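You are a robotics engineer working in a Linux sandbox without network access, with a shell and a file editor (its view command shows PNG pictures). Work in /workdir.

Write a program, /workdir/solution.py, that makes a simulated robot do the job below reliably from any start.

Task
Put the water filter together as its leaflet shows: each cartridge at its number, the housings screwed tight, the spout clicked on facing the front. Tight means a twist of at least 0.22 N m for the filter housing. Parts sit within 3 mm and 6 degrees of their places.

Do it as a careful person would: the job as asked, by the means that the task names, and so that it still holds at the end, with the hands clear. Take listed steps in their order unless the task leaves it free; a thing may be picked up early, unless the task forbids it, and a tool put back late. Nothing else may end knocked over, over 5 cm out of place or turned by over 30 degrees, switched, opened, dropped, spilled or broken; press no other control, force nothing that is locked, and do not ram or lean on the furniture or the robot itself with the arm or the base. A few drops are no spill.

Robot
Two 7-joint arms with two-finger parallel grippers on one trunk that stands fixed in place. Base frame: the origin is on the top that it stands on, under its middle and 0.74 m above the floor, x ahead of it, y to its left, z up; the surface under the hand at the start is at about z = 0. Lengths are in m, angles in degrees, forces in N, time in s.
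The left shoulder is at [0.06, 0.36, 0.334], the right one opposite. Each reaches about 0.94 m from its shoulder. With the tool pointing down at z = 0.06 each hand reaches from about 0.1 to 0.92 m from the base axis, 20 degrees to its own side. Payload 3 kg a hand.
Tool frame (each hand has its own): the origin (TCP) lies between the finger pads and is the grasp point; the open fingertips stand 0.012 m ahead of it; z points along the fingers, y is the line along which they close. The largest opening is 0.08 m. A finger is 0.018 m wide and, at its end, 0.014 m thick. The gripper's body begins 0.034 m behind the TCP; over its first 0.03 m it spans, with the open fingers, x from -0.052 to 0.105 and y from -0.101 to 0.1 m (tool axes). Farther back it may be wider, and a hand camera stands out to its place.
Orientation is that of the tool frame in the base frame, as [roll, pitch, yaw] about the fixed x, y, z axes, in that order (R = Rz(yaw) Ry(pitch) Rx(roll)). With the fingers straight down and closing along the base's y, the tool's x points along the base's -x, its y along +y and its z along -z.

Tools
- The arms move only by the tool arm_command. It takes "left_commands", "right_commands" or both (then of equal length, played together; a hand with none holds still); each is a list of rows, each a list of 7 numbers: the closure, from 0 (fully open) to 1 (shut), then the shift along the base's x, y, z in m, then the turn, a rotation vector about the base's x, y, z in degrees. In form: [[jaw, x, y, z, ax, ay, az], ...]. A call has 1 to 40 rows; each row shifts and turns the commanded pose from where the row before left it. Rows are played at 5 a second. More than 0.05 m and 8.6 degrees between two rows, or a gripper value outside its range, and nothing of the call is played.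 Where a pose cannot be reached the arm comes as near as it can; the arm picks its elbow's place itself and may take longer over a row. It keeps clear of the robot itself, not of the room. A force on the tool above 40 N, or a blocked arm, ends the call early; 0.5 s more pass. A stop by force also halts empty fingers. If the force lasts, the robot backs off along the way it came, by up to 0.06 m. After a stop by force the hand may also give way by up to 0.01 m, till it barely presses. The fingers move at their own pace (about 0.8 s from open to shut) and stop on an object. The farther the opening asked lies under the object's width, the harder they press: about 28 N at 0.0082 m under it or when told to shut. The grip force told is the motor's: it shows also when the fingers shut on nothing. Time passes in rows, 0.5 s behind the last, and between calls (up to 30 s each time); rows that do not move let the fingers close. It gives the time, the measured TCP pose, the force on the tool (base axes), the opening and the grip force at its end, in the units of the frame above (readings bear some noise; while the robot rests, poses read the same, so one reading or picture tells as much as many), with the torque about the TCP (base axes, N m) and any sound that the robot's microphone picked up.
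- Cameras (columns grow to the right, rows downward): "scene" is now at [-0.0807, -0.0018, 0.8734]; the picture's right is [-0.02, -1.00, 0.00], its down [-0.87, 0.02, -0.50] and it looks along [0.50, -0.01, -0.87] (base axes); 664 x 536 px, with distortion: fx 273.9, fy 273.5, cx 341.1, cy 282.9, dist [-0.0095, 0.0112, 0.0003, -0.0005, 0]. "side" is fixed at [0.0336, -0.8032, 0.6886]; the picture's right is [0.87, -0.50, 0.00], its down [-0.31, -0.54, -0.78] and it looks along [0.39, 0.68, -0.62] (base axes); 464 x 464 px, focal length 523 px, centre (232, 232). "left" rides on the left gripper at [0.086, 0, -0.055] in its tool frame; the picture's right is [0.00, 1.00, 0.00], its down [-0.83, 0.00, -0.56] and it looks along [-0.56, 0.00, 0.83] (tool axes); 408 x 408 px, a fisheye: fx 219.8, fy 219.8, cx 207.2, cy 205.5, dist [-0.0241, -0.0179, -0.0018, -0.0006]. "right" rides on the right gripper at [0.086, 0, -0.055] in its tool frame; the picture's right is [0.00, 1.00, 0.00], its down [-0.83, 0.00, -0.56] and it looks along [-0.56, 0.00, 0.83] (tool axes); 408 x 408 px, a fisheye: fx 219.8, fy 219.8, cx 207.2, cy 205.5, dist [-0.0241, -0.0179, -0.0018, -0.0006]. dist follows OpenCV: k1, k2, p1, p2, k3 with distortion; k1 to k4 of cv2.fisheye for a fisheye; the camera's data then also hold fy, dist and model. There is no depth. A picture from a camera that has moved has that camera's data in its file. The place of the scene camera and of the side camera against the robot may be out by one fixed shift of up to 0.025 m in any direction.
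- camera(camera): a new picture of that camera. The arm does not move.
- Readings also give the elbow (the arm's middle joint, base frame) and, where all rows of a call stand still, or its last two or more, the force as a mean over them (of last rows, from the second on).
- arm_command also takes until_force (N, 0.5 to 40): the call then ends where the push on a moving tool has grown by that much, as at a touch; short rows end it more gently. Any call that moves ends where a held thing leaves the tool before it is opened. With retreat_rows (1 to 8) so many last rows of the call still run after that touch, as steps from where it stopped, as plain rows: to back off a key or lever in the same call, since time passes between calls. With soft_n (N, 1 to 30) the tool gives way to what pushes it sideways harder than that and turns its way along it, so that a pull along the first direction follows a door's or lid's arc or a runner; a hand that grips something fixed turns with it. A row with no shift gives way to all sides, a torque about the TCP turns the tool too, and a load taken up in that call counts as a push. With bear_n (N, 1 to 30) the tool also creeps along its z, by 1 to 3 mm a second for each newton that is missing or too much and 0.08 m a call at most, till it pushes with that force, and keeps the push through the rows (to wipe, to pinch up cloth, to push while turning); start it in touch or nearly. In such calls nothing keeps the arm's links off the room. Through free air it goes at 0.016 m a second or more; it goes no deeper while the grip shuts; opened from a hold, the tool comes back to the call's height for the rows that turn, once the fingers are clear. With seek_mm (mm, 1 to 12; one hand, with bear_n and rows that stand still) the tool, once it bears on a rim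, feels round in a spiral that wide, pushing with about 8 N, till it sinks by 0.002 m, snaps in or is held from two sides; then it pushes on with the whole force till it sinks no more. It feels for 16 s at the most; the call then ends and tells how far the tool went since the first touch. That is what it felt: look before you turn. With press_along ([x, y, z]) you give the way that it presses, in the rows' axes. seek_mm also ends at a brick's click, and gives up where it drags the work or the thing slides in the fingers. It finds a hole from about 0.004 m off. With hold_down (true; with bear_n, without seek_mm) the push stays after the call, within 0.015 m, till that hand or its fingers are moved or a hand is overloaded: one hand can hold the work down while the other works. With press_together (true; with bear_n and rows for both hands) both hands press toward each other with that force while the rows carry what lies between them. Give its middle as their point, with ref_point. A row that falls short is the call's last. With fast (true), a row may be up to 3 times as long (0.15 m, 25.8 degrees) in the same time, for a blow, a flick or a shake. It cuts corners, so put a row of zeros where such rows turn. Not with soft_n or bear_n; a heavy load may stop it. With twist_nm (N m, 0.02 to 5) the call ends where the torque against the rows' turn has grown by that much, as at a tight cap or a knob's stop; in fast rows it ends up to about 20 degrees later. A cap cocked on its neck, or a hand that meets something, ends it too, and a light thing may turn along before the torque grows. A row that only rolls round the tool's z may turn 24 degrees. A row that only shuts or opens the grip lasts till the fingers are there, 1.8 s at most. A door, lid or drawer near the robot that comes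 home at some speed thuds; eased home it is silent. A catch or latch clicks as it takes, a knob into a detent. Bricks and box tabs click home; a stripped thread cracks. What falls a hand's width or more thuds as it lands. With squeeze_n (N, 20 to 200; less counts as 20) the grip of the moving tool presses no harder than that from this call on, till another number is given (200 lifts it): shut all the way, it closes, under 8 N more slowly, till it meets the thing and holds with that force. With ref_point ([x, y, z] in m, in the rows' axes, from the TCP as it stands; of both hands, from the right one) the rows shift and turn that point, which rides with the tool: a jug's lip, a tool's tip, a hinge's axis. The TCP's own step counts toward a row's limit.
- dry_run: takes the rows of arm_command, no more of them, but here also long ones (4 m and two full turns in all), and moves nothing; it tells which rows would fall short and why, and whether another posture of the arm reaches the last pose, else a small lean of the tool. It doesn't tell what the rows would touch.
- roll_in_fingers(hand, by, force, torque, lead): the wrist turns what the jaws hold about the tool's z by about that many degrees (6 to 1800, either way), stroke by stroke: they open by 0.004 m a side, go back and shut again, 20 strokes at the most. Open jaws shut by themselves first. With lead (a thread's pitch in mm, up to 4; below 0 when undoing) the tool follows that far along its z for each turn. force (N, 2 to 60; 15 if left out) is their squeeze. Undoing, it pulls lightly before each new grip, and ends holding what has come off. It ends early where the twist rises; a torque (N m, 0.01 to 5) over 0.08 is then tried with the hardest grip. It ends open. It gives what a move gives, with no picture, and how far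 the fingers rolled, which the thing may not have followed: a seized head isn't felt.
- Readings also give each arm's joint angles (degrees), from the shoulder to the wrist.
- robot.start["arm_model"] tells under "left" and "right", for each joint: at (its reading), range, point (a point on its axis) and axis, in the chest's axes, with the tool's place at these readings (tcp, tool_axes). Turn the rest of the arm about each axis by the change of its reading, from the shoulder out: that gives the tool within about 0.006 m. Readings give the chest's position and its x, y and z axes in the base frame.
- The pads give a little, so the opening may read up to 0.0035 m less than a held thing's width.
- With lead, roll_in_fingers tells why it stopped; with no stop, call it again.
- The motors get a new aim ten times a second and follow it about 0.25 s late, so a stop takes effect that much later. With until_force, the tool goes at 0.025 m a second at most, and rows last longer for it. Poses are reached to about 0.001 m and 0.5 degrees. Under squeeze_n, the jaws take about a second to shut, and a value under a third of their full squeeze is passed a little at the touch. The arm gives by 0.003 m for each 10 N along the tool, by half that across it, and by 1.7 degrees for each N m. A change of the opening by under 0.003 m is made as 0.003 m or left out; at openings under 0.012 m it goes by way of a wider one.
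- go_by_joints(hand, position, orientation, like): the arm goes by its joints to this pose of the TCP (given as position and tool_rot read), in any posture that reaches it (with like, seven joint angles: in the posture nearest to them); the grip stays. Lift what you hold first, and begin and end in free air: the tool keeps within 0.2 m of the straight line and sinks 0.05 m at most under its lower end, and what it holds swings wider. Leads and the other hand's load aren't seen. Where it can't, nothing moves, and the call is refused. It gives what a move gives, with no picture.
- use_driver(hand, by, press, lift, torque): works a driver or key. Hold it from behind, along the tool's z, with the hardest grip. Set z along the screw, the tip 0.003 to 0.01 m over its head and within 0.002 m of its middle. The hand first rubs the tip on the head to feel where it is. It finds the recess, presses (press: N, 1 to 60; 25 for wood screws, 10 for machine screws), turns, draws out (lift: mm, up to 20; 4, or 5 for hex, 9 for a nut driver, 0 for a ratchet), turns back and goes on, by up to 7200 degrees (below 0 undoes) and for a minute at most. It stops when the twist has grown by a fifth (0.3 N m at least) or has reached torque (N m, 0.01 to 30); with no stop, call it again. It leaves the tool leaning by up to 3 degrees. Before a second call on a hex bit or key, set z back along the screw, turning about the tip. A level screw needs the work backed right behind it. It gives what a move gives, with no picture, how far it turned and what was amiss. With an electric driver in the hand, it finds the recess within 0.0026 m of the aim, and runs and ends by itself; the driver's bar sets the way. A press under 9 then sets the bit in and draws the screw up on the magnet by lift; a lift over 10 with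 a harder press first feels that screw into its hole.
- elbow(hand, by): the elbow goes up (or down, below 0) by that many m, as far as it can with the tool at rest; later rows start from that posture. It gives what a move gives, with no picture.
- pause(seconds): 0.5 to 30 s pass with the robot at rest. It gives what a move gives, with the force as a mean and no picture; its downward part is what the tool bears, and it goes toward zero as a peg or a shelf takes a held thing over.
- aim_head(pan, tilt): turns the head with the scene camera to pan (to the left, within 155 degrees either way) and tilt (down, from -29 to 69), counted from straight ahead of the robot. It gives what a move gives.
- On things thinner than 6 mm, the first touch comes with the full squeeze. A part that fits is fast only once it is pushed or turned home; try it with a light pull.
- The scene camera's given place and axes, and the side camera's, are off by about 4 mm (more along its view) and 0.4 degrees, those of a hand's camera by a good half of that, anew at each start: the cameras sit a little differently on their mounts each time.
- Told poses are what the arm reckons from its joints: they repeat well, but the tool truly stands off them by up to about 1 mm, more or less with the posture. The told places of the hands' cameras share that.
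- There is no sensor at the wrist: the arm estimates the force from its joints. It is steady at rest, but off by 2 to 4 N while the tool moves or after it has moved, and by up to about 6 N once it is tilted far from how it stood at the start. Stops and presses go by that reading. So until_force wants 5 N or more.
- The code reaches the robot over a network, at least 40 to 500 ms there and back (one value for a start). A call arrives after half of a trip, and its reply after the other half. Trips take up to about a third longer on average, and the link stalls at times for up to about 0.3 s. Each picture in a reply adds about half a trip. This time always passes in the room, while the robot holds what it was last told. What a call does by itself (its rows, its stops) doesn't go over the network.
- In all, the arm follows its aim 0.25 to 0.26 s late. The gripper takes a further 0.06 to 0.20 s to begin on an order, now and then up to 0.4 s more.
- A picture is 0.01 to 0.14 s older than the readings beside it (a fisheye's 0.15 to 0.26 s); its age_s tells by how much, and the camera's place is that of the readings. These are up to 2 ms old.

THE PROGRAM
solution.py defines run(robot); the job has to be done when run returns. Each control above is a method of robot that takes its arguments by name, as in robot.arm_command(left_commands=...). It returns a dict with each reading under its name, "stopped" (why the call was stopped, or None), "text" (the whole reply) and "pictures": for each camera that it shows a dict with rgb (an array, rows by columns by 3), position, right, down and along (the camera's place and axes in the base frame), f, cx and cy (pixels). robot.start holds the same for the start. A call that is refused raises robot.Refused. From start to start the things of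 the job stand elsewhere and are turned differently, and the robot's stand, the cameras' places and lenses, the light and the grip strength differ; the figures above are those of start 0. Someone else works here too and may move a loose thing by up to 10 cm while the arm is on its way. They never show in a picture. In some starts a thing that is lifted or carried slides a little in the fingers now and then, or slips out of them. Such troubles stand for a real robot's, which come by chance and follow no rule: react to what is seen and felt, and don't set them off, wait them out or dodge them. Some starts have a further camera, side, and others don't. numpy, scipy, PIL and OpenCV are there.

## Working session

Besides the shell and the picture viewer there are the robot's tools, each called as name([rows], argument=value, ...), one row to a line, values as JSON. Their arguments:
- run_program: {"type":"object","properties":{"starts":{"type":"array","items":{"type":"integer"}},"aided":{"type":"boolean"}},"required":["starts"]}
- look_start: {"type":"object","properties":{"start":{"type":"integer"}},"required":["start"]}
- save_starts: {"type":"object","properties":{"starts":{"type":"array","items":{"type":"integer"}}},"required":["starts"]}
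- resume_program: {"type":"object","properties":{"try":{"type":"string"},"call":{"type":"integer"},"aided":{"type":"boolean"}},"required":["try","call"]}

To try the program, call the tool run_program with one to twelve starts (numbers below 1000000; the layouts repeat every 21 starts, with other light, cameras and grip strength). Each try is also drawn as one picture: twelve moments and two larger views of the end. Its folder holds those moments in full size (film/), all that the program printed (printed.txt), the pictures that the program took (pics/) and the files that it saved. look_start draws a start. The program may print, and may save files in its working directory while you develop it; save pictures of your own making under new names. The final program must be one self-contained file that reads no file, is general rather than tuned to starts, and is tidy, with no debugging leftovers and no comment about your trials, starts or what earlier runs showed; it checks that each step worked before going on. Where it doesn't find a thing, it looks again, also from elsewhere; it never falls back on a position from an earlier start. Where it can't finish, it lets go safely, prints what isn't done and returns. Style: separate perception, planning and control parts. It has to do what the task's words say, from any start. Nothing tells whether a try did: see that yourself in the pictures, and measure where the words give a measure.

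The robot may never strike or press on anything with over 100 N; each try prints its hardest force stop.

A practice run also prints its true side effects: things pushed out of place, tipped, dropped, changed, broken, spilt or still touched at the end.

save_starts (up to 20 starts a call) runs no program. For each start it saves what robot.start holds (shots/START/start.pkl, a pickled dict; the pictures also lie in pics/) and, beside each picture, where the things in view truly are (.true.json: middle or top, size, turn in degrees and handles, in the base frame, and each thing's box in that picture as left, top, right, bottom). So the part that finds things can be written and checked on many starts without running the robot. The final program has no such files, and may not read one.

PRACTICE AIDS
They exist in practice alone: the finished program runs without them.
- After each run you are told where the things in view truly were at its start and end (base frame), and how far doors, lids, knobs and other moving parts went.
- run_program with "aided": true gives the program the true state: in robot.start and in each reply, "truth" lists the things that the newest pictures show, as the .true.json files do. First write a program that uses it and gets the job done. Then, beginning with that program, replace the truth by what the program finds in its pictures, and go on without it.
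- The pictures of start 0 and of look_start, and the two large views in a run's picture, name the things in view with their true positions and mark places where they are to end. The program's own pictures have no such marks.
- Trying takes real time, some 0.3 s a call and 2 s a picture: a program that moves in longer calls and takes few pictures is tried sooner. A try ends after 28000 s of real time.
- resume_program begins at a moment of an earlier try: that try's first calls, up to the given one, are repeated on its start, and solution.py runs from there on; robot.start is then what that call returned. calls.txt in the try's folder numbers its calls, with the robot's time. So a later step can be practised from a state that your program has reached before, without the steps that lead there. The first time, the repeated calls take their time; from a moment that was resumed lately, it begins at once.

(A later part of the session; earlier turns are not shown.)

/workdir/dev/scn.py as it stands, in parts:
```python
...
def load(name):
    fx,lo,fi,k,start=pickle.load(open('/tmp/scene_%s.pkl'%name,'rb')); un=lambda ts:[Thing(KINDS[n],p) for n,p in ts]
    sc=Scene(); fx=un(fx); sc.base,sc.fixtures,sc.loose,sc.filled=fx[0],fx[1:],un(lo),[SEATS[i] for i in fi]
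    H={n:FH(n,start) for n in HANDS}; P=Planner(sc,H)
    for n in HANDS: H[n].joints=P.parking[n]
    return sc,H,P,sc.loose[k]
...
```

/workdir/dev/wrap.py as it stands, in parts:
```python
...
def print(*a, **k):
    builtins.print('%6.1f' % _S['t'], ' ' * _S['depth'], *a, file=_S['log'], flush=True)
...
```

run_program(starts=[50,51,52,53,54,55,56,59], aided=true)

```text
start 50: the program ran to its end; ended at 997 s after 471 calls; force stops 0; side effects: none; picture: runs/052_start50/film.png
truly, at the start (base frame, m): sealing ring middle [0.295, 0.202, 0.021], turned -96.0 degrees; sediment cartridge middle [0.295, 0.3, 0.048], turned -93.0 degrees; end cap middle [0.131, -0.156, 0.007], turned -155.0 degrees; sealing ring middle [0.366, 0.194, 0.021], turned -96.0 degrees; carbon cartridge middle [0.178, 0.238, 0.048], turned -86.0 degrees; end cap middle [0.335, -0.478, 0.007], turned 13.0 degrees; sealing ring middle [0.438, 0.186, 0.021], turned -96.0 degrees; block cartridge middle [0.32, 0.466, 0.048], turned -117.0 degrees; end cap middle [0.241, -0.408, 0.007], turned -20.0 degrees; filter housing middle [0.234, -0.308, 0.026], turned -45.0 degrees; filter housing middle [0.336, -0.278, 0.052], turned -89.0 degrees; filter housing middle [0.454, -0.227, 0.052], turned -47.0 degrees; filter spout middle [0.409, -0.097, 0.031], turned 169.0 degrees; filter leaflet middle [0.61, 0.048, 0.133], turned -91.0 degrees; seal rest middle [0.366, 0.194, 0.009], turned -96.0 degrees; water filter base middle [0.27, -0.043, 0.03], turned -90.0 degrees
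truly, at the end (base frame, m): sealing ring middle [0.295, 0.202, 0.021], turned -96.0 degrees; sediment cartridge middle [0.295, 0.3, 0.048], turned -93.0 degrees; end cap middle [0.131, -0.156, 0.007], turned -155.0 degrees; sealing ring middle [0.366, 0.194, 0.021], turned -96.0 degrees; carbon cartridge middle [0.178, 0.238, 0.048], turned -86.0 degrees; end cap middle [0.335, -0.478, 0.007], turned 13.0 degrees; sealing ring middle [0.438, 0.186, 0.021], turned -96.0 degrees; block cartridge middle [0.32, 0.466, 0.048], turned -117.0 degrees; end cap middle [0.241, -0.408, 0.007], turned -20.0 degrees; filter housing middle [0.234, -0.308, 0.026], turned -45.0 degrees; filter housing middle [0.336, -0.278, 0.052], turned -89.0 degrees; filter housing middle [0.277, -0.029, 0.095], turned -4.0 degrees; filter spout middle [0.409, -0.097, 0.031], turned 169.0 degrees; seal rest middle [0.366, 0.194, 0.009], turned -96.0 degrees

start 51: the program ran to its end; ended at 879 s after 563 calls; force stops 0; side effects: none; picture: runs/052_start51/film.png
truly, at the start (base frame, m): sealing ring middle [0.368, 0.232, 0.021], turned -89.0 degrees; sediment cartridge middle [0.471, 0.339, 0.048], turned -115.0 degrees; end cap middle [0.285, -0.307, 0.007], turned -174.0 degrees; sealing ring middle [0.44, 0.234, 0.021], turned -89.0 degrees; carbon cartridge middle [0.299, 0.299, 0.048], turned -84.0 degrees; end cap middle [0.175, -0.29, 0.007], turned 140.0 degrees; sealing ring middle [0.512, 0.236, 0.021], turned -89.0 degrees; block cartridge middle [0.307, 0.396, 0.048], turned 128.0 degrees; end cap middle [0.448, -0.44, 0.007], turned -54.0 degrees; filter housing middle [0.226, -0.214, 0.052], turned -98.0 degrees; filter housing middle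 [0.438, -0.265, 0.052], turned -99.0 degrees; filter housing middle [0.557, -0.246, 0.026], turned 124.0 degrees; filter spout middle [0.518, 0.024, 0.031], turned -170.0 degrees; seal rest middle [0.44, 0.234, 0.009], turned -89.0 degrees; filter leaflet middle [0.69, 0.113, 0.133], turned -89.0 degrees; water filter base middle [0.37, 0.007, 0.03], turned -90.0 degrees
truly, at the end (base frame, m): sealing ring middle [0.368, 0.232, 0.021], turned -89.0 degrees; sediment cartridge middle [0.471, 0.339, 0.048], turned -115.0 degrees; end cap middle [0.285, -0.307, 0.007], turned -174.0 degrees; sealing ring middle [0.44, 0.234, 0.021], turned -89.0 degrees; carbon cartridge middle [0.299, 0.299, 0.048], turned -84.0 degrees; end cap middle [0.175, -0.29, 0.007], turned 140.0 degrees; sealing ring middle [0.512, 0.236, 0.021], turned -89.0 degrees; block cartridge middle [0.307, 0.396, 0.048], turned 128.0 degrees; end cap middle [0.448, -0.44, 0.007], turned -54.0 degrees; filter housing middle [0.226, -0.214, 0.052], turned -98.0 degrees; filter housing middle [0.37, 0.021, 0.095], turned -24.0 degrees; filter housing middle [0.557, -0.246, 0.026], turned 124.0 degrees; filter spout middle [0.518, 0.024, 0.031], turned -170.0 degrees; seal rest middle [0.44, 0.234, 0.009], turned -89.0 degrees

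start 52: the program ran to its end; ended at 806 s after 519 calls; force stops 1, the hardest at 40 N; side effects: none; picture: runs/052_start52/film.png
truly, at the start (base frame, m): sealing ring middle [0.313, 0.28, 0.021], turned -89.0 degrees; sediment cartridge middle [0.337, 0.412, 0.048], turned -169.0 degrees; end cap middle [0.382, -0.349, 0.007], turned -81.0 degrees; sealing ring middle [0.385, 0.28, 0.021], turned -89.0 degrees; carbon cartridge middle [0.215, 0.278, 0.048], turned 29.0 degrees; end cap middle [0.18, -0.111, 0.007], turned 151.0 degrees; sealing ring middle [0.457, 0.281, 0.021], turned -89.0 degrees; block cartridge middle [0.343, 0.533, 0.048], turned 118.0 degrees; end cap middle [0.547, -0.28, 0.007], turned 50.0 degrees; filter housing middle [0.273, -0.163, 0.052], turned -81.0 degrees; filter housing middle [0.383, -0.194, 0.026], turned -112.0 degrees; filter housing middle [0.468, -0.06, 0.052], turned -59.0 degrees; filter spout middle [0.451, 0.044, 0.031], turned -147.0 degrees; seal rest middle [0.385, 0.28, 0.009], turned -89.0 degrees; filter leaflet middle [0.655, 0.107, 0.133], turned -93.0 degrees; water filter base middle [0.32, 0.057, 0.03], turned -90.0 degrees
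truly, at the end (base frame, m): sealing ring middle [0.313, 0.28, 0.021], turned -89.0 degrees; sediment cartridge middle [0.337, 0.412, 0.048], turned -169.0 degrees; end cap middle [0.382, -0.349, 0.007], turned -81.0 degrees; sealing ring middle [0.385, 0.28, 0.021], turned -89.0 degrees; carbon cartridge middle [0.215, 0.278, 0.048], turned 29.0 degrees; end cap middle [0.18, -0.111, 0.007], turned 151.0 degrees; sealing ring middle [0.457, 0.281, 0.021], turned -89.0 degrees; block cartridge middle [0.343, 0.533, 0.048], turned 118.0 degrees; end cap middle [0.547, -0.28, 0.007], turned 50.0 degrees; filter housing middle [0.273, -0.163, 0.052], turned -81.0 degrees; filter housing middle [0.383, -0.194, 0.026], turned -112.0 degrees; filter housing middle [0.319, 0.075, 0.095], turned -10.0 degrees; filter spout middle [0.451, 0.044, 0.031], turned -147.0 degrees; seal rest middle [0.385, 0.28, 0.009], turned -89.0 degrees

start 53: the program ran to its end; ended at 775 s after 501 calls; force stops 1, the hardest at 40 N; side effects: none; picture: runs/052_start53/film.png
truly, at the start (base frame, m): sealing ring middle [0.35, 0.232, 0.021], turned -82.0 degrees; sediment cartridge middle [0.465, 0.364, 0.048], turned -96.0 degrees; end cap middle [0.35, -0.35, 0.007], turned -36.0 degrees; sealing ring middle [0.422, 0.242, 0.021], turned -82.0 degrees; carbon cartridge middle [0.35, 0.391, 0.048], turned 123.0 degrees; end cap middle [0.259, -0.07, 0.007], turned 150.0 degrees; sealing ring middle [0.493, 0.252, 0.021], turned -82.0 degrees; block cartridge middle [0.384, 0.492, 0.048], turned 58.0 degrees; end cap middle [0.115, -0.242, 0.007], turned -143.0 degrees; filter housing middle [0.354, -0.225, 0.052], turned -120.0 degrees; filter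 housing middle [0.492, -0.257, 0.052], turned -72.0 degrees; filter housing middle [0.562, -0.164, 0.026], turned -177.0 degrees; filter spout middle [0.479, -0.016, 0.031], turned -158.0 degrees; seal rest middle [0.422, 0.242, 0.009], turned -82.0 degrees; filter leaflet middle [0.687, 0.154, 0.133], turned -90.0 degrees; water filter base middle [0.37, 0.007, 0.03], turned -90.0 degrees
truly, at the end (base frame, m): sealing ring middle [0.35, 0.232, 0.021], turned -82.0 degrees; sediment cartridge middle [0.465, 0.364, 0.048], turned -96.0 degrees; end cap middle [0.35, -0.35, 0.007], turned -36.0 degrees; sealing ring middle [0.422, 0.242, 0.021], turned -82.0 degrees; carbon cartridge middle [0.35, 0.391, 0.048], turned 123.0 degrees; end cap middle [0.259, -0.07, 0.007], turned 150.0 degrees; sealing ring middle [0.493, 0.252, 0.021], turned -82.0 degrees; block cartridge middle [0.384, 0.492, 0.048], turned 58.0 degrees; end cap middle [0.115, -0.242, 0.007], turned -143.0 degrees; filter housing middle [0.354, -0.225, 0.052], turned -120.0 degrees; filter housing middle [0.37, 0.021, 0.095], turned -12.0 degrees; filter housing middle [0.562, -0.164, 0.026], turned -177.0 degrees; filter spout middle [0.479, -0.016, 0.031], turned -158.0 degrees; seal rest middle [0.422, 0.242, 0.009], turned -82.0 degrees; filter leaflet middle [0.687, 0.154, 0.133], turned -90.0 degrees

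start 54: the program ran to its end; ended at 916 s after 491 calls; force stops 0; side effects: none; picture: runs/052_start54/film.png
truly, at the start (base frame, m): sealing ring middle [0.324, 0.239, 0.021], turned -90.0 degrees; sediment cartridge middle [0.343, 0.408, 0.048], turned -102.0 degrees; end cap middle [0.266, -0.332, 0.007], turned 17.0 degrees; sealing ring middle [0.396, 0.239, 0.021], turned -90.0 degrees; carbon cartridge middle [0.244, 0.23, 0.048], turned -136.0 degrees; end cap middle [0.17, -0.169, 0.007], turned -57.0 degrees; sealing ring middle [0.468, 0.239, 0.021], turned -90.0 degrees; block cartridge middle [0.27, 0.33, 0.048], turned -101.0 degrees; end cap middle [0.434, -0.373, 0.007], turned 133.0 degrees; filter housing middle [0.303, -0.214, 0.026], turned -20.0 degrees; filter housing middle [0.405, -0.241, 0.052], turned -89.0 degrees; filter housing middle [0.524, -0.211, 0.052], turned -74.0 degrees; filter spout middle [0.445, -0.072, 0.01], turned 1.0 degrees; filter leaflet middle [0.617, 0.098, 0.133], turned -90.0 degrees; seal rest middle [0.396, 0.239, 0.009], turned -90.0 degrees; water filter base middle [0.32, 0.007, 0.03], turned -90.0 degrees
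truly, at the end (base frame, m): sealing ring middle [0.324, 0.239, 0.021], turned -90.0 degrees; sediment cartridge middle [0.343, 0.408, 0.048], turned -102.0 degrees; end cap middle [0.266, -0.332, 0.007], turned 17.0 degrees; sealing ring middle [0.396, 0.239, 0.021], turned -90.0 degrees; carbon cartridge middle [0.244, 0.23, 0.048], turned -136.0 degrees; end cap middle [0.17, -0.169, 0.007], turned -57.0 degrees; sealing ring middle [0.468, 0.239, 0.021], turned -90.0 degrees; block cartridge middle [0.27, 0.33, 0.048], turned -101.0 degrees; end cap middle [0.434, -0.373, 0.007], turned 133.0 degrees; filter housing middle [0.303, -0.214, 0.026], turned -20.0 degrees; filter housing middle [0.405, -0.241, 0.052], turned -89.0 degrees; filter housing middle [0.32, 0.022, 0.095], turned -14.0 degrees; filter spout middle [0.445, -0.072, 0.01], turned 1.0 degrees; seal rest middle [0.396, 0.239, 0.009], turned -90.0 degrees

start 55: the program ran to its end; ended at 972 s after 491 calls; force stops 1, the hardest at 40 N; side effects: none; picture: runs/052_start55/film.png
truly, at the start (base frame, m): sealing ring middle [0.28, 0.252, 0.021], turned -91.0 degrees; sediment cartridge middle [0.286, 0.328, 0.048], turned -110.0 degrees; end cap middle [0.152, -0.161, 0.007], turned -179.0 degrees; sealing ring middle [0.352, 0.252, 0.021], turned -91.0 degrees; carbon cartridge middle [0.195, 0.262, 0.048], turned -82.0 degrees; end cap middle [0.163, -0.258, 0.007], turned 172.0 degrees; sealing ring middle [0.424, 0.251, 0.021], turned -91.0 degrees; block cartridge middle [0.227, 0.494, 0.048], turned -57.0 degrees; end cap middle [0.317, -0.374, 0.007], turned 176.0 degrees; filter housing middle [0.244, -0.233, 0.052], turned -74.0 degrees; filter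 housing middle [0.33, -0.24, 0.052], turned -84.0 degrees; filter housing middle [0.478, -0.17, 0.052], turned -38.0 degrees; filter spout middle [0.394, -0.061, 0.031], turned -155.0 degrees; filter leaflet middle [0.596, 0.129, 0.133], turned -86.0 degrees; seal rest middle [0.352, 0.252, 0.009], turned -91.0 degrees; water filter base middle [0.27, 0.007, 0.03], turned -90.0 degrees
truly, at the end (base frame, m): sealing ring middle [0.28, 0.252, 0.021], turned -91.0 degrees; sediment cartridge middle [0.286, 0.328, 0.048], turned -110.0 degrees; end cap middle [0.152, -0.161, 0.007], turned -179.0 degrees; sealing ring middle [0.352, 0.252, 0.021], turned -91.0 degrees; carbon cartridge middle [0.195, 0.262, 0.048], turned -82.0 degrees; end cap middle [0.163, -0.258, 0.007], turned 172.0 degrees; sealing ring middle [0.424, 0.251, 0.021], turned -91.0 degrees; block cartridge middle [0.227, 0.494, 0.048], turned -57.0 degrees; end cap middle [0.317, -0.374, 0.007], turned 176.0 degrees; filter housing middle [0.244, -0.233, 0.052], turned -74.0 degrees; filter housing middle [0.33, -0.24, 0.052], turned -84.0 degrees; filter housing middle [0.266, 0.018, 0.095], turned 8.0 degrees; filter spout middle [0.394, -0.061, 0.031], turned -155.0 degrees; seal rest middle [0.352, 0.252, 0.009], turned -91.0 degrees; filter leaflet middle [0.596, 0.129, 0.133], turned -86.0 degrees

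start 56: the program ran to its end; ended at 801 s after 494 calls; force stops 0; side effects: none; picture: runs/052_start56/film.png
truly, at the start (base frame, m): sealing ring middle [0.374, 0.275, 0.021], turned -90.0 degrees; sediment cartridge middle [0.502, 0.405, 0.048], turned -76.0 degrees; end cap middle [0.523, -0.281, 0.007], turned 76.0 degrees; sealing ring middle [0.446, 0.275, 0.021], turned -90.0 degrees; carbon cartridge middle [0.293, 0.273, 0.048], turned -89.0 degrees; end cap middle [0.224, -0.238, 0.007], turned -123.0 degrees; sealing ring middle [0.518, 0.275, 0.021], turned -90.0 degrees; block cartridge middle [0.421, 0.372, 0.048], turned 179.0 degrees; end cap middle [0.621, -0.109, 0.007], turned 109.0 degrees; filter housing middle [0.343, -0.19, 0.026], turned 172.0 degrees; filter housing middle [0.454, -0.195, 0.052], turned -76.0 degrees; filter housing middle [0.534, -0.164, 0.052], turned -88.0 degrees; filter spout middle [0.485, -0.002, 0.031], turned -149.0 degrees; filter leaflet middle [0.668, 0.202, 0.133], turned -90.0 degrees; seal rest middle [0.446, 0.275, 0.009], turned -90.0 degrees; water filter base middle [0.37, 0.057, 0.03], turned -90.0 degrees
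truly, at the end (base frame, m): sealing ring middle [0.374, 0.275, 0.021], turned -90.0 degrees; sediment cartridge middle [0.502, 0.405, 0.048], turned -76.0 degrees; end cap middle [0.523, -0.281, 0.007], turned 76.0 degrees; sealing ring middle [0.446, 0.275, 0.021], turned -90.0 degrees; carbon cartridge middle [0.293, 0.273, 0.048], turned -89.0 degrees; end cap middle [0.224, -0.238, 0.007], turned -123.0 degrees; sealing ring middle [0.518, 0.275, 0.021], turned -90.0 degrees; block cartridge middle [0.421, 0.372, 0.048], turned 179.0 degrees; end cap middle [0.621, -0.109, 0.007], turned 109.0 degrees; filter housing middle [0.343, -0.19, 0.026], turned 172.0 degrees; filter housing middle [0.454, -0.195, 0.052], turned -76.0 degrees; filter housing middle [0.37, 0.072, 0.095], turned -26.0 degrees; filter spout middle [0.485, -0.002, 0.031], turned -149.0 degrees; seal rest middle [0.446, 0.275, 0.009], turned -90.0 degrees; filter leaflet middle [0.668, 0.202, 0.133], turned -90.0 degrees

start 59: the program ran to its end; ended at 833 s after 526 calls; force stops 0; side effects: none; picture: runs/052_start59/film.png
truly, at the start (base frame, m): sealing ring middle [0.261, 0.239, 0.021], turned -87.0 degrees; sediment cartridge middle [0.316, 0.374, 0.048], turned -74.0 degrees; end cap middle [0.347, -0.408, 0.007], turned 18.0 degrees; sealing ring middle [0.333, 0.242, 0.021], turned -87.0 degrees; carbon cartridge middle [0.231, 0.328, 0.048], turned -96.0 degrees; end cap middle [0.102, -0.072, 0.007], turned 114.0 degrees; sealing ring middle [0.405, 0.246, 0.021], turned -87.0 degrees; block cartridge middle [0.379, 0.435, 0.048], turned -75.0 degrees; end cap middle [0.173, -0.182, 0.007], turned 118.0 degrees; filter housing middle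 [0.258, -0.214, 0.026], turned -141.0 degrees; filter housing middle [0.344, -0.225, 0.052], turned -84.0 degrees; filter housing middle [0.466, -0.245, 0.026], turned -56.0 degrees; filter spout middle [0.409, -0.005, 0.031], turned -163.0 degrees; filter leaflet middle [0.583, 0.101, 0.133], turned -94.0 degrees; seal rest middle [0.333, 0.242, 0.009], turned -87.0 degrees; water filter base middle [0.27, 0.007, 0.03], turned -90.0 degrees
truly, at the end (base frame, m): sealing ring middle [0.261, 0.239, 0.021], turned -87.0 degrees; sediment cartridge middle [0.316, 0.374, 0.048], turned -74.0 degrees; end cap middle [0.347, -0.408, 0.007], turned 18.0 degrees; sealing ring middle [0.333, 0.242, 0.021], turned -87.0 degrees; carbon cartridge middle [0.231, 0.328, 0.048], turned -96.0 degrees; end cap middle [0.102, -0.072, 0.007], turned 114.0 degrees; sealing ring middle [0.405, 0.246, 0.021], turned -87.0 degrees; block cartridge middle [0.379, 0.435, 0.048], turned -75.0 degrees; end cap middle [0.173, -0.182, 0.007], turned 118.0 degrees; filter housing middle [0.258, -0.214, 0.026], turned -141.0 degrees; filter housing middle [0.345, -0.288, 0.026], turned -7.0 degrees; filter housing middle [0.27, 0.026, 0.095], turned -62.0 degrees; filter spout middle [0.409, -0.005, 0.031], turned -163.0 degrees; seal rest middle [0.333, 0.242, 0.009], turned -87.0 degrees; filter leaflet middle [0.583, 0.101, 0.133], turned -94.0 degrees
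```

```bash
cd /workdir; cat src/g_job.py
```

```text
# ======================================================================================
# The job
# ======================================================================================

ATTEMPTS = 10
PUSH = 32
TIGHT, SCREW_PACE = 0.42, 6
FREE_TURN, MOST_TURN, WIND_UP = 360 * THREAD_LENGTH / THREAD_PITCH - 10, 1500, 35
HEIGHT_TOLERANCE, PLACE_TOLERANCE, TURN_TOLERANCE = 0.0018, 0.003, 6.0


class Assembly:
    """Fills the seats one after the other, in the leaflet's order."""

    def __init__(self, robot):
        self.crew = Crew(robot)
        self.scene, self.planner = self.crew.scene, self.crew.planner
        self.done, self.in_doubt, self.turned = [], True, dict.fromkeys(SEATS, 0.0)

    def carry_out(self):
        for hand in self.crew.hands.values():
            hand.glide(shift(0, 0, max(0.38 - hand.pose[2, 3], 0)) @ hand.pose, BRISK)
        for seat in SEATS:
            self.complete(seat)
            self.done.append(seat)

    def complete(self, seat):
        self.planner.barred.clear()
        for attempt in range(1, ATTEMPTS + 1):
            try:
                if self.in_doubt:
                    self.crew.survey()
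                    self.in_doubt = False
                self.bring(seat)
                self.secure(seat)
                return
            except Setback as setback:
                print(f"{seat.name}: {setback}")
                dropped = self.crew.recover(setback)
                self.in_doubt |= dropped or isinstance(setback, Lost) or attempt % 3 == 0
                if not isinstance(setback, Barred):
                    self.planner.barred.clear()
        raise Setback(f"{seat.name} could not be fitted")

    def bring(self, seat):
        """Gets a part onto its seat, by way of the table where one grip does not serve or a neighbour is in the way."""
        crew = self.crew
        for _ in range(6):
            if seat in self.scene.filled:
                return None
            if not crew.hand.load:
                reach = self.planner.next_pick(seat)
                if not reach.grip:
                    crew.shove(reach)
                    continue
                crew.pick_up(reach)
            if crew.hand.grip.needs_handover and seat.kind is CAP:
                crew.hand_over()
            reach, seated = self.planner.next_place(crew.hand.name, seat)
            if seated:
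                return self.insert(seat, reach)
            crew.set_down(reach)
        raise Setback("the part could not be got into a grip that serves")

    def insert(self, seat, reach):
        crew = self.crew
        crew.begin(reach)
        hand, crew.link.sounds = crew.hand, ""
        for clearance in (0.02, 0.0005 if seat.kind is RING else 0.004):
            view = crew.look()
            crew.check_load(view)
            self.scene.track_base(view, crew.held())
            above = hand.tool_for(shift(0, 0, seat.entry + clearance) @ self.scene.place_of(seat))
            hand.glide(above, STEADY if clearance > 0.01 else 0.005)
        hand.settle(above, hand.load.pose[:3, 3], 0.0005, tries=12)
        if seat.kind is RING:
            crew.drop_ring()
        else:
            self.lower(seat)
            hand.let_go(grip_opening(seat.kind))
        self.scene.filled.append(seat)
        self.turned[seat] = 0.0
        hand.withdraw()

    def lower(self, seat):
        """Lowers the held part until it bears, feeling round where it catches on a rim, and pushes it home."""
        hand = self.crew.hand
        rest = self.scene.place_of(seat)[2, 3] + THREAD_LENGTH * (seat.kind is HOUSING)

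        def height():
            return hand.carried.pose[2, 3] - rest

        entered = min(0.012, 0.55 * seat.entry)
        for _ in range(3):
            if height() > max(entered, seat.entry - 0.008):
                hand.feel_down(height() - seat.entry + 0.012, 9)
            if 0.012 < height() < seat.entry - 0.008:
                hand.feel_down(height() - 0.008, 12, 0.005)
            if height() < entered:
                hand.feel_down(height() + 0.005, 9)
                break
            hand.wait(5, bear_n=12, seek_mm=4, press_along=[0, 0, -1])
        if not hand.grips(seat.kind):
            raise Setback("the part has left the fingers")
        if height() > entered:
            self.scene.fallen.add(seat.kind)
            raise Setback("the part does not go on")
        if seat.kind is not HOUSING and not self.clicked:
            hand.feel_down(height() + 0.012, PUSH - 9)

    @property
    def clicked(self):
        return "snap" in self.crew.link.sounds

    def inspect(self, seat):
        """The part on a seat, with its pose in the seat's frame."""
        crew, middle = self.crew, carry(self.scene.place_of(seat), seat.kind.middle)
        ahead = carry(inverse(crew.hand.pose), middle)
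        if length(ahead[:2]) > 0.06 or not 0 < ahead[2] < 0.22:
            tools = [(shift(middle + 0.09 * Z) @ spin @ pointing_down(0), 0) for spin in SPINS]
            crew.begin(self.planner.best_of_both(bare_reaches(tools, FULL_OPENING, 0.05)))
        view = crew.look()
        self.scene.track_base(view)
        part = self.scene.inspect(seat, [view])
        if not part:
            self.give_up(seat)
        return part

    def secure(self, seat):
        """Checks a part that has been let go on its seat, and works on it until it is home."""
        {RING: self.flatten, HOUSING: self.tighten, SPOUT: self.click_on}.get(seat.kind, self.press)(seat)

    def give_up(self, seat):
        self.scene.filled.remove(seat)
        self.scene.fallen.add(seat.kind)
        raise Lost("the part is not on its seat")

    def flatten(self, seat):
        ring = self.inspect(seat)
        for attempt in range(5):
            down = self.smooth(seat, ring, wipe=ring.lean > 14 and attempt % 3 < 2)
            ring = self.inspect(seat)
            if down and ring.lean < 4.5:
                return
        raise Setback("the ring does not lie flat")

    def smooth(self, seat, ring, wipe):
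        """Pushes a cocked ring down with a finger on either side of the neck, one of them over its raised side.

        Where that side is caught on the neck's rim, the finger first wipes it outward. Tells whether both got down.
        """
        crew, place, wide = self.crew, self.scene.place_of(seat), 0.0455
        raised = heading(-(place @ ring.pose)[:2, 2])
        tools = [(shift(place[:3, 3] + 0.042 * Z) @ pointing_down(raised + 90 + half + off), 4 * abs(off))
                 for half in (0, 180) for off in (0, 15, -15, 30, -30)]
        crew.begin(self.planner.best_of_both(bare_reaches(tools, wide, 0.08)))
        hand, above = crew.hand, crew.reach.tool
        hand.open_to(0.036 if wipe else wide)
        hand.glide(above)
        hand.settle(above)
        if wipe:
            hand.feel_down(0.013, 6)
            hand.play([np.r_[-0.001 * Z, 0, 0, 0]])
            hand.open_to(wide)
        for stroke in range(8):
            depth = hand.pose[2, 3] - place[2, 3] - 0.0185
            if depth < 0.0015:
                break
            twist = step_between(hand.pose, above @ turn(Z, 12 * (-1) ** stroke))[3:] @ hand.pose[:3, 2]
            hand.roll(twist, min(depth, 0.006), 5, until_force=14)
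        hand.withdraw()
        return depth < 0.0015

    def gauge(self, seat, push):
        """By how much a part stands too high, felt with the shut fingertips; a high one is first pushed down."""
        crew, top = self.crew, carry(self.scene.place_of(seat), seat.kind.height * Z)
        hover = min(seat.entry, 0.016) + 0.004
        tools = [(shift(top + hover * Z) @ spin @ pointing_down(0) @ shift(0, 0, -PAD_TIP), 0) for spin in SPINS]
        reach = self.planner.best_of_both(bare_reaches(tools, 0.0, 0.03))
        crew.begin(reach)
        hand = crew.hand
        hand.open_to(0.0)
        hand.glide(reach.tool, 0.005, until_force=9)
        touched = hand.feel_down(hover + 0.005, 7)
        if touched and (push or hand.pose[2, 3] - PAD_TIP - top[2] > HEIGHT_TOLERANCE):
            hand.feel_down(0.03, 33)
        excess = hand.pose[2, 3] - PAD_TIP - top[2]
        hand.withdraw()
        if not touched or excess < -0.0035:
            self.give_up(seat)
        return excess

    def press(self, seat):
        if self.gauge(seat, push=False) > PLACE_TOLERANCE:
            raise Setback("the part does not go home")

    def click_on(self, seat):
        """A spout that has not clicked yet is pushed home if it faces the front, else it is taken off again."""
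        spout = self.inspect(seat)
        askew = abs(heading(spout.pose[:2, 0])) > (TURN_TOLERANCE if self.clicked else 0.7 * TURN_TOLERANCE)
        if askew and not self.clicked:
            self.scene.filled.remove(seat)
            self.scene.loose.append(Thing(SPOUT, self.scene.place_of(seat) @ spout.pose))
        if askew:
            raise Setback("the spout does not face the front")
        if not self.clicked and self.gauge(seat, push=True) > HEIGHT_TOLERANCE:
            raise Setback("the spout does not click on")

    def tighten(self, seat):
        tight = self.screw(seat)
        if self.gauge(seat, push=False) > HEIGHT_TOLERANCE or not tight:
            raise Setback("the housing is not down and tight")

    def screw(self, seat):
        """Screws a housing down stroke by stroke, the last bit by feel, and tells whether it was left tight."""
        crew, opening = self.crew, grip_width(HOUSING) + 0.011
        grip_point = carry(seat.pose, (HOUSING.height - 0.01) * Z)
        reach, stroke = self.planner.screwing(carry(self.scene.base.pose, grip_point), opening)
        crew.begin(reach)
        hand = crew.hand
        hand.open_to(opening)
        hand.glide(shift(0, 0, 0.035) @ reach.tool)
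        self.scene.track_base(crew.look())
        tool = frame(carry(self.scene.base.pose, grip_point), reach.tool[:3, :3])
        hand.glide(tool, 0.005, until_force=9)
        stroke, tight, free = min(stroke, SCREW_PACE * (MOST_ROWS - 1)), False, True
        for _ in range(int(MOST_TURN / stroke) + 1):
            hand.settle(tool)
            start = hand.pose, hand.joints
            tight = self.turn_housing(seat, stroke, opening)
            free = hand.let_go(opening)
            if tight or not free:
                break
            hand.roll(-hand.rolled_since(*start), hand.pose[2, 3] - tool[2, 3])
        free &= hand.slip_off()
        hand.withdraw()
        return tight and free

    def turn_housing(self, seat, stroke, opening):
        """One stroke: brisk while the thread is known to run free, then by feel. Tells whether it got tight."""
        hand, slack = self.crew.hand, self.crew.hand.twist
        hand.clamp(SQUEEZE)
        if not hand.grips(HOUSING):
            hand.open_to(opening)
            raise Setback("the fingers missed the housing")
        start, left = (hand.pose, hand.joints), FREE_TURN - self.turned[seat]
        degrees = min(stroke, left if left > -2 * WIND_UP else stroke)
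        stopped = degrees > 0 and hand.roll(degrees, THREAD_PITCH * degrees / 360, SCREW_PACE, twist_nm=0.45)
        tight = bool(stopped or degrees < stroke) and hand.wind_up(slack, TIGHT, WIND_UP)
        self.turned[seat] = FREE_TURN if tight else self.turned[seat] + hand.rolled_since(*start)
        return tight

    def finish(self):
        """Puts down whatever is still held and clears the table of both arms."""
        crew = self.crew
        for _ in range(3):
            try:
                if crew.hand.load:
                    crew.set_down(self.planner.next_place(crew.hand.name, None)[0])
                for name in (crew.hand.name,) + HANDS:
                    crew.park(name)
                return
            except Setback as setback:
                print(f"Clearing up: {setback}")
                crew.recover(setback)


def run(robot):
    assembly = Assembly(robot)
    try:
        assembly.carry_out()
    except Exception as trouble:
        print(f"Stopped: {trouble!r}")
    assembly.finish()
    left = [seat.name for seat in SEATS if seat not in assembly.done]
    print("Not done: " + ", ".join(left) if left else "The water filter is put together.")
```

```bash
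cd /workdir; ls runs/052_start50; grep -h TROUBLE runs/052_*/log.txt | cut -c1-200 | sort | uniq -c | sort -rn | head; grep -h CYCLE runs/052_*/log.txt | wc -l; grep -H CYCLE runs/052_*/log.txt | grep -v "free True stops \[\]" | cut -c1-200
```

```text
calls.txt
film
film.png
log.txt
pics
printed.txt
record.pkl
solution.py
      1  731.7  TROUBLE y5 the right hand was stopped: stopped in row 1 (right hand): the force on the tool passed its limit at 40 N (the readings are from after the stop); the commanded pose is now the measu
511
runs/052_start50/log.txt: 444.6  CYCLE rif free False stops [] grip 0 gap 0.0 yaw 23 twists 
runs/052_start50/log.txt: 542.2  CYCLE rif free False stops [] grip 0 gap 0.0 yaw 45 twists 
runs/052_start52/log.txt: 304.7  CYCLE y5 free True stops [(False, 40)] grip 22 gap 51.6 yaw 10 twists 0.27 0.26 0.17 0.40 -0.14
runs/052_start53/log.txt: 421.9  CYCLE y5 free True stops [(False, 40)] grip 37 gap 51.1 yaw 39 twists 0.03 0.58 1.02
runs/052_start54/log.txt: 558.0  CYCLE rif free False stops [] grip 0 gap 0.0 yaw 18 twists 
runs/052_start59/log.txt: 515.4  CYCLE y5 free False stops [] grip 40 gap 51.9 yaw 27 twists 0.49 0.93
runs/052_start59/log.txt: 570.8  CYCLE rif free False stops [] grip 0 gap 0.0 yaw 26 twists 
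```

```bash
cd /workdir; cat dev/opens.py; cat dev/wrap.py; grep -h CYCLE runs/052_start50/log.txt | head -24 | cut -c1-170; grep -h "TROUBLE" runs/052_*/log.txt | cut -c1-400
```

```text
# every clamp..open sequence while screwing, from the logs
import re,sys,glob,numpy as np,pickle
num=r'-?[0-9.]+'
def parse(l):
    m=re.match(r' *([0-9.]+) +\. #(\d+) arm (\w) (\d+) x \[(.*?)\] *(\{.*?\})? *-> \[(.*?)\] \[(.*?)\] F \[(.*?)\] Mz (\S+) gap (\S+) (\S+) ?(STOP.*)?',l)
    if not m: return None
    f=lambda s:np.array(s.split(),float); st=re.search(r'limit at (\d+) N',l)
    return dict(t=float(m[1]),n=int(m[4]),hand=m[3],d=f(m[5]),opt=m[6] or '',p=f(m[7]),r=f(m[8]),F=f(m[9]),Mz=float(m[10]),gap=float(m[11]),grip=float(m[12]),stop=int(st[1]) if st else 0)
out=[]
for run in sys.argv[1:]:
    inside=False; seq=None
    for l in open(run+'/log.txt'):
        if '> screw' in l: inside=True; k=0
        elif re.search(r'= gauge|> complete|> recover',l): inside=False; seq=None
        c=parse(l) if inside else None
        if not c: continue
        if 'squeeze' in c['opt']: seq=[c]; k+=1
        elif seq and c['n']==1 and not c['d'].any() and not c['opt']:
            last=seq[-1]; wind=[x for x in seq if x['n']==3]
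            out.append(dict(run=run[5:],t=c['t'],k=k,grip=seq[0]['grip'],g0=seq[0]['gap'],g1=last['gap'],wind=len(wind),Mz=last['Mz'],F=last['F'],yaw=last['r'][2],open=c['gap'],stop=c['stop'],wstop=max(x['stop'] for x in seq),caught=c['gap']<61.9 or c['stop']>0,dz=c['p'][2]-last['p'][2],z=last['p'][2])); seq=None
        elif seq: seq.append(c)
pickle.dump(out,open('/tmp/opens.pkl','wb'))
def rate(name,sel): s=[o for o in out if sel(o)]; print('%-34s n %4d caught %3d  stops on opening %s  in turning %s'%(name,len(s),sum(o['caught'] for o in s),sorted(o['stop'] for o in s if o['stop']),sorted(o['wstop'] for o in s if o['wstop'])))
for w in (0,1):
    for lo,hi in ((0,24),(24,31),(31,37),(37,50)): rate('wind %d grip %d-%d'%(w,lo,hi),lambda o:bool(o['wind'])==w and lo<=o['grip']<hi)
for o in out:
    if o['caught'] or o['wstop']: print('%-12s %6.0f k%d grip %.0f gap %.1f>%.1f wind %2d Mz %5.2f F %s yaw %6.1f z %.1f -> %.1f stop %d/%d'%(o['run'],o['t'],o['k'],o['grip'],o['g0'],o['g1'],o['wind'],o['Mz'],o['F'],o['yaw'],o['z'],o['open'],o['wstop'],o['stop']))


# ---------------------------------------------------------------- development wrapper
import pickle, time, builtins, traceback, sys
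np.set_printoptions(precision=1, suppress=True, linewidth=200)
_S = dict(t=0.0, truth={}, depth=0, log=None, record=[])
def print(*a, **k):
    builtins.print('%6.1f' % _S['t'], ' ' * _S['depth'], *a, file=_S['log'], flush=True)
_NAMES = {'ring': 'sealing', 'cartridge 1': 'sediment', 'cartridge 2': 'carbon', 'cartridge 3': 'block', 'cap': 'end cap', 'housing': 'housing', 'spout': 'spout', 'base': 'base', 'rest': 'rest', 'leaflet': 'leaflet'}
def _centre(t):
    if t.kind is SPOUT: return carry(t.pose, np.array([-0.0245, 0, 0.0315]))
    if t.kind is BASE: return carry(t.pose, np.array([0, -0.0152, 0.03]))
    return t.middle
def _vs(t):
    c = [x for x in _S['truth'] if _NAMES[t.kind.name] in x['name']]
    s = '%s at %s lean %.1f' % (t.kind.name, _centre(t) * 1e3, t.lean) + ('' if t.kind.symmetric else ' yaw %.1f' % heading(t.pose[:2, 0]))
    if not c: return s
    x = min(c, key=lambda x: length(np.array(x['centre']) - _centre(t)))
    return s + ' | err %s true tilt %s' % ((_centre(t) - x['centre']) * 1e3, x['tilt']) + ('' if t.kind.symmetric else ' yaw %s' % ((x['yaw'] + 270) % 360 - 180))
class _Recorder:
    def __init__(s, robot):
        s._r = robot; s.Refused = robot.Refused; s.start = {k: v for k, v in robot.start.items() if k != 'truth'}
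        _S['truth'] = robot.start.get('truth') or []; _S['record'].append(('start', None, robot.start))
    def __getattr__(s, name):
        def call(**k):
            try: rep = getattr(s._r, name)(**k)
            except s.Refused as e:
                _S['record'].append((name, k, str(e))); print('!! refused', name, e); raise
            _S['record'].append((name, k, rep)); _S['t'] = rep.get('time_s', _S['t'])
            if rep.get('truth'): _S['truth'] = rep['truth']
            h = k.get('hand') or k.get('camera') or ('left' if 'left_commands' in k else 'right')
            ex = {a: v for a, v in rep.items() if not a.startswith(('stop', 'left_', 'right_', 'chest', 'head', 'left j', 'right j')) and a not in ('text', 'truth', 'pictures', 'time_s', 'arm_model') and v is not None}
            if name == 'dry_run':
                if 'every row is in reach' not in rep['text']: print('!! dry', rep['text'][:300])
            elif name == 'camera': print('. #%d cam' % (len(_S['record']) - 1), h[0])
            else:
                rows = k.get(h + '_commands'); opts = {a: v for a, v in k.items() if a not in ('hand', 'position', 'like', 'orientation', h + '_commands')}
                d = '' if rows is None else '%d x %s' % (len(rows), np.sum(rows, 0)[1:] * [1e3, 1e3, 1e3, 1, 1, 1])
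                print('. #%d' % (len(_S['record']) - 1), name[:3], h[0], d, opts or '', '->', np.array(rep[h + '_position']) * 1e3, np.array(rep[h + '_tool_rot']), 'F', np.array(rep[h + '_ft_force']), 'Mz', rep[h + '_moment'][2], 'gap %.1f' % (rep[h + '_finger_gap'] * 1e3), rep[h + '_grip_force'], ('STOP ' + rep['stopped'][:110]) if rep['stopped'] else '', ex or '')
            return {a: v for a, v in rep.items() if a != 'truth'}
        return call
def _short(a):
    if isinstance(a, Seat): return a.name
    if isinstance(a, Thing): return _vs(a)
    if isinstance(a, Reach): return '<%s %s tilt %.0f yaw %.0f cost %.0f q %s>' % (a.hand, a.tool[:3, 3] * 1e3, angle_between(-a.tool[:3, 2], Z) * np.sign(a.tool[2, 0] + 1e-9), heading(-a.tool[:2, 0]), a.cost, None if a.joints is None else a.joints.round())
    if isinstance(a, tuple): return ' '.join(_short(x) for x in a)
    if isinstance(a, (str, bool, int, float, np.integer)): return str(a)
    return ''
def _trace(cls, name, after=None):
    f = getattr(cls, name)
    def g(self, *a, **k):
        t0 = time.process_time()
        if not after: print('>', name, _short(a[:1] if name in ('smooth', 'press') else a))
        _S['depth'] += 1; _S['stack'].append(name + ' ' + (a[0].name if a and isinstance(a[0], Seat) else a[0].part.kind.name if a and isinstance(a[0], Reach) and a[0].part else ''))
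        try: r = f(self, *a, **k)
        finally: _S['depth'] -= 1; _S['stack'].pop()
        if after: print('=', name, after(self, a, r), '(%.1fs)' % (time.process_time() - t0))
        return r
    setattr(cls, name, g)
for _c, _ns in ((Assembly, 'complete insert lower secure smooth screw finish'), (Crew, 'survey pick_up set_down recover')):
    for _n in _ns.split(): _trace(_c, _n)
for _n in ('next_pick', 'next_place', 'screwing'): _trace(Planner, _n, lambda s, a, r: _short(r))
_trace(Scene, 'find_parts', lambda s, a, r: '\n' + '\n'.join('          ' + _vs(t) for t in [s.base] + s.fixtures + s.loose))
_trace(Assembly, 'gauge', lambda s, a, r: '%.1f' % (r * 1e3))
_trace(Scene, 'calibrate', lambda s, a, r: str(a[0].error * [1e3, 1e3, 1e3, 10, 10, 10]))
_trace(Scene, 'track', lambda s, a, r: _vs(a[0]))
_trace(Scene, 'track_base', lambda s, a, r: _vs(s.base))
_trace(Scene, 'inspect', lambda s, a, r: 'None' if r is None else 'off %s ' % ((r.middle - r.kind.middle) * 1e3) + _vs(Thing(r.kind, s.place_of(a[0]) @ r.pose)))
_trace(Crew, 'check_load', lambda s, a, r: 'in tool %s %s ' % (s.hand.load.middle * 1e3, np.degrees(s.hand.load.pose[:2, 2])) + _vs(s.hand.carried))
_S['looks'] = []; _S['stack'] = []
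_look = Crew.look
def _look2(s, ignored=()):
    v = _look(s, ignored); pack = lambda ts: [(t.kind.name, t.pose.copy()) for t in ts]
    _S['looks'].append(dict(index=len(_S['record']) - 1, hand=s.hand.name, tool=s.hand.pose, body=np.vstack([h.body() for h in s.hands.values()] + [POST_BALLS, *map(load_balls, ignored)]),
        error=s.cameras[s.hand.name].error.copy(), base=pack([s.scene.base] if s.scene.base else []), fixtures=pack(s.scene.fixtures), loose=pack(s.scene.loose), held=pack(s.held()),
        filled=[SEATS.index(x) for x in s.scene.filled], stack=list(_S['stack']), survey=s.surveys, readings={k: v for k, v in s.link.reading.items() if k.startswith(HANDS)}))
    return v
Crew.look = _look2
_carry_out = Assembly.carry_out
def _carry_out2(s):
    try: _carry_out(s)
    except Setback: raise
    except Exception: print(traceback.format_exc()); raise
Assembly.carry_out = _carry_out2
_run = run
def run(robot):
    _S['log'] = _S['log'] or open('log.txt', 'w')
    try: _run(_Recorder(robot))
    except BaseException: print(traceback.format_exc())
    finally:
        if _S['log'] is not sys.stdout: pickle.dump((_S['record'], _S['looks']), open('record.pkl', 'wb'))
 263.3  CYCLE base free True stops [] grip 37 gap 52.1 yaw 10 twists 0.43 1.10
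 271.2  CYCLE y5 free True stops [] grip 37 gap 52.1 yaw 10 twists 0.27 0.86
 279.6  CYCLE y15 free True stops [] grip 36 gap 51.2 yaw 26 twists 0.60 1.07
 288.0  CYCLE x2 free True stops [] grip 37 gap 51.9 yaw 10 twists 0.51 0.82
 297.2  CYCLE soft free True stops [] grip 19 gap 52.1 yaw 10 twists 0.50 0.58
 305.8  CYCLE deep free True stops [] grip 37 gap 51.0 yaw 22 twists 0.25 0.78
 319.2  CYCLE shallow free True stops [] grip 36 gap 50.6 yaw 19 twists 0.46 0.50 0.54
 335.7  CYCLE rif free True stops [] grip 0 gap 0.0 yaw 15 twists 
 348.7  CYCLE base free True stops [] grip 37 gap 52.1 yaw 33 twists 0.27 0.22 0.27 0.73 0.96
 357.2  CYCLE y5 free True stops [] grip 37 gap 52.1 yaw 10 twists 0.52 1.12
 368.1  CYCLE y15 free True stops [] grip 36 gap 51.7 yaw 13 twists 0.45 0.76
 378.2  CYCLE x2 free True stops [] grip 36 gap 51.4 yaw 37 twists 0.41 0.62
 392.2  CYCLE soft free True stops [] grip 18 gap 51.2 yaw 20 twists 0.36 0.30 0.27 0.56 0.66
 402.4  CYCLE deep free True stops [] grip 37 gap 52.1 yaw 11 twists 0.51 1.06
 414.3  CYCLE shallow free True stops [] grip 37 gap 50.4 yaw 21 twists 0.53 0.75
 444.6  CYCLE rif free False stops [] grip 0 gap 0.0 yaw 23 twists 
 459.6  CYCLE base free True stops [] grip 37 gap 51.2 yaw 47 twists 0.33 1.11
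 468.2  CYCLE y5 free True stops [] grip 37 gap 51.2 yaw 24 twists 0.50 1.10
 477.8  CYCLE y15 free True stops [] grip 38 gap 51.2 yaw 25 twists 0.55 1.12
 486.1  CYCLE x2 free True stops [] grip 37 gap 51.7 yaw 31 twists 0.52 0.83
 494.5  CYCLE soft free True stops [] grip 19 gap 51.7 yaw 50 twists 0.52 0.61
 502.9  CYCLE deep free True stops [] grip 37 gap 51.9 yaw 54 twists 0.50 1.10
 512.1  CYCLE shallow free True stops [] grip 37 gap 51.0 yaw 58 twists 0.50 0.76
 542.2  CYCLE rif free False stops [] grip 0 gap 0.0 yaw 45 twists 
 731.7  TROUBLE y5 the right hand was stopped: stopped in row 1 (right hand): the force on the tool passed its limit at 40 N (the readings are from after the stop); the commanded pose is now the measured one
```

```bash
cd /workdir; timeout 500 python dev/opens.py runs/049_* runs/050_* runs/051_* 2>&1 | tail -50 | cut -c1-220
```

```text
wind 0 grip 0-24                   n   17 caught   0  stops on opening []  in turning []
wind 0 grip 24-31                  n   79 caught   0  stops on opening []  in turning []
wind 0 grip 31-37                  n   35 caught   0  stops on opening []  in turning []
wind 0 grip 37-50                  n   70 caught   1  stops on opening [112]  in turning []
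wind 1 grip 0-24                   n    4 caught   1  stops on opening []  in turning []
wind 1 grip 24-31                  n   29 caught   6  stops on opening [42, 46]  in turning [40, 42, 48, 71]
wind 1 grip 31-37                  n   10 caught   2  stops on opening []  in turning [40]
wind 1 grip 37-50                  n   25 caught   3  stops on opening [61, 65, 72]  in turning [40, 40, 40]
049_start43    2362 k5 grip 33 gap 51.7>51.5 wind  9 Mz  0.58 F [ 2.4 -2.7  0.9] yaw   90.2 z 136.2 -> 61.8 stop 0/0
049_start44    1260 k5 grip 28 gap 51.6>51.6 wind 12 Mz  0.95 F [-1.8 -4.9 -1.8] yaw   88.7 z 135.9 -> 55.5 stop 0/46
049_start44    1297 k1 grip 28 gap 51.9>51.9 wind  2 Mz -0.58 F [-7.1  2.3  1.2] yaw  -92.0 z 136.1 -> 62.7 stop 48/0
049_start44    1303 k2 grip 28 gap 51.6>51.6 wind  2 Mz  0.62 F [-2.3 -2.6  1. ] yaw  -92.2 z 136.0 -> 62.7 stop 40/0
049_start44    1630 k5 grip 28 gap 51.3>51.0 wind 10 Mz  0.24 F [-10.   -6.8   4. ] yaw  -91.6 z 135.9 -> 61.5 stop 71/0
049_start45    3489 k5 grip 29 gap 51.7>51.2 wind 13 Mz  0.37 F [ 3.6  1.8 -0.4] yaw   84.9 z 136.1 -> 61.6 stop 0/0
049_start49    2446 k5 grip 27 gap 52.0>51.8 wind 11 Mz  0.01 F [-2.  -3.5  2.8] yaw  -92.4 z 136.2 -> 61.0 stop 42/0
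051_start51     796 k5 grip 31 gap 51.5>51.5 wind  8 Mz  0.21 F [ 0.5 -2.9 -0.1] yaw  -87.5 z 136.2 -> 61.8 stop 40/0
051_start52     634 k5 grip 23 gap 51.8>51.8 wind 10 Mz  0.74 F [-0.7  3.   0.8] yaw  -60.0 z 136.3 -> 60.6 stop 0/0
051_start54     753 k5 grip 40 gap 51.2>51.4 wind 11 Mz -0.13 F [-6.6 -1.7  0.2] yaw  -61.3 z 136.1 -> 62.6 stop 40/61
051_start54     971 k5 grip 40 gap 51.7>50.7 wind  7 Mz -0.42 F [-4.1  3.   3. ] yaw   64.0 z 136.3 -> 51.9 stop 40/72
051_start55     909 k5 grip 39 gap 51.5>51.5 wind  8 Mz  0.63 F [1.1 6.2 1.2] yaw  -57.4 z 136.2 -> 56.6 stop 0/65
051_start57    1181 k5 grip 38 gap 51.8>51.0 wind  5 Mz -0.38 F [-4.7  2.5  5.8] yaw   96.4 z 136.3 -> 62.9 stop 40/0
051_start58    1237 k5 grip 29 gap 51.4>51.3 wind 10 Mz  0.85 F [ 1.8 -5.2  1.4] yaw  -89.2 z 136.0 -> 61.8 stop 0/0
051_start59     676 k1 grip 38 gap 51.1>50.7 wind  0 Mz -0.07 F [ 0.5 -0.3  1. ] yaw   35.9 z 136.8 -> 57.7 stop 0/112
051_start60     945 k5 grip 29 gap 52.0>51.9 wind 10 Mz  0.70 F [ 1.9 -5.8 -0.5] yaw   89.7 z 136.3 -> 62.2 stop 0/42
```

```bash
cd /workdir; timeout 500 python dev/opens.py runs/04[1-9]_* runs/050_* runs/051_* 2>&1 | tail -n +9 | cut -c1-140 | head -14; python - <<'E'
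import pickle,numpy as np
o=pickle.load(open('/tmp/opens.pkl','rb'))
w=[x for x in o if x['wind']]
print(len(w))
for lo in range(-180,180,15):
    s=[x for x in w if lo<=x['yaw']<lo+15]
    if s: print(lo,len(s),sum(bool(x['caught'] or x['wstop']) for x in s))
for k in range(1,8):
    s=[x for x in w if x['k']==k]
    if s: print('k',k,len(s),sum(bool(x['caught'] or x['wstop']) for x in s))
for k in range(0,30,2):
    s=[x for x in w if k<=x['wind']<k+2]
    if s: print('wind',k,len(s),sum(bool(x['caught'] or x['wstop']) for x in s))
for lo in np.arange(50.4,52.4,0.2):
    s=[x for x in w if lo<=x['g0']<lo+0.2]
    if s: print('g0 %.1f'%lo,len(s),sum(bool(x['caught'] or x['wstop']) for x in s))
E
```

```text
041_start11     904 k5 grip 32 gap 51.6>51.6 wind  9 Mz  0.81 F [ 2.5 -5.1  2.3] yaw  -91.0 z 136.1 -> 60.8 stop 0/0
041_start3      946 k5 grip 42 gap 51.4>51.4 wind 10 Mz  1.09 F [-0.5 -1.7  0.8] yaw  -90.8 z 136.3 -> 62.4 stop 0/45
041_start9      801 k5 grip 26 gap 51.9>51.9 wind 10 Mz  1.00 F [0.3 3.2 1.8] yaw  -93.4 z 136.2 -> 61.2 stop 0/0
042_start15    1717 k5 grip 34 gap 51.8>51.6 wind 12 Mz  0.25 F [-2.5 -4.1  6.5] yaw  -93.5 z 136.1 -> 62.6 stop 44/0
042_start15    2055 k5 grip 34 gap 51.0>50.8 wind  7 Mz  0.57 F [-1.4 -4.5  2.2] yaw  -86.3 z 135.8 -> 61.6 stop 0/0
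043_start40    1099 k5 grip 42 gap 51.7>51.3 wind 10 Mz  0.56 F [ 0.7 -5.5 -0.5] yaw  -90.1 z 136.1 -> 56.2 stop 0/52
047_start28    2617 k5 grip 40 gap 51.6>51.6 wind  1 Mz  0.02 F [-2.5  2.6  1.6] yaw   74.9 z 136.1 -> 62.6 stop 41/0
047_start32    2007 k5 grip 29 gap 51.7>51.7 wind 10 Mz  1.00 F [ 1.9 -0.5 -5.2] yaw   90.1 z 136.1 -> 61.4 stop 0/0
049_start43    2362 k5 grip 33 gap 51.7>51.5 wind  9 Mz  0.58 F [ 2.4 -2.7  0.9] yaw   90.2 z 136.2 -> 61.8 stop 0/0
049_start44    1260 k5 grip 28 gap 51.6>51.6 wind 12 Mz  0.95 F [-1.8 -4.9 -1.8] yaw   88.7 z 135.9 -> 55.5 stop 0/46
049_start44    1297 k1 grip 28 gap 51.9>51.9 wind  2 Mz -0.58 F [-7.1  2.3  1.2] yaw  -92.0 z 136.1 -> 62.7 stop 48/0
049_start44    1303 k2 grip 28 gap 51.6>51.6 wind  2 Mz  0.62 F [-2.3 -2.6  1. ] yaw  -92.2 z 136.0 -> 62.7 stop 40/0
049_start44    1630 k5 grip 28 gap 51.3>51.0 wind 10 Mz  0.24 F [-10.   -6.8   4. ] yaw  -91.6 z 135.9 -> 61.5 stop 71/0
049_start45    3489 k5 grip 29 gap 51.7>51.2 wind 13 Mz  0.37 F [ 3.6  1.8 -0.4] yaw   84.9 z 136.1 -> 61.6 stop 0/0
161
-180 1 0
-165 8 0
-150 1 0
-135 5 0
-120 2 0
-105 35 9
-90 17 3
-75 6 1
-60 11 2
-15 1 0
0 1 0
15 3 0
30 4 0
45 24 0
60 9 2
75 16 3
90 9 3
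105 3 0
135 1 0
150 2 0
165 2 0
k 1 19 1
k 2 4 1
k 4 1 0
k 5 125 21
k 6 10 0
k 7 2 0
wind 0 1 1
wind 2 15 2
wind 4 6 1
wind 6 6 2
wind 8 38 4
wind 10 57 10
wind 12 16 3
wind 14 6 0
wind 16 3 0
wind 18 9 0
wind 20 3 0
wind 26 1 0
g0 50.6 3 0
g0 50.8 11 1
g0 51.0 13 1
g0 51.2 22 3
g0 51.4 32 6
g0 51.6 42 8
g0 51.8 28 4
g0 52.0 10 0
```

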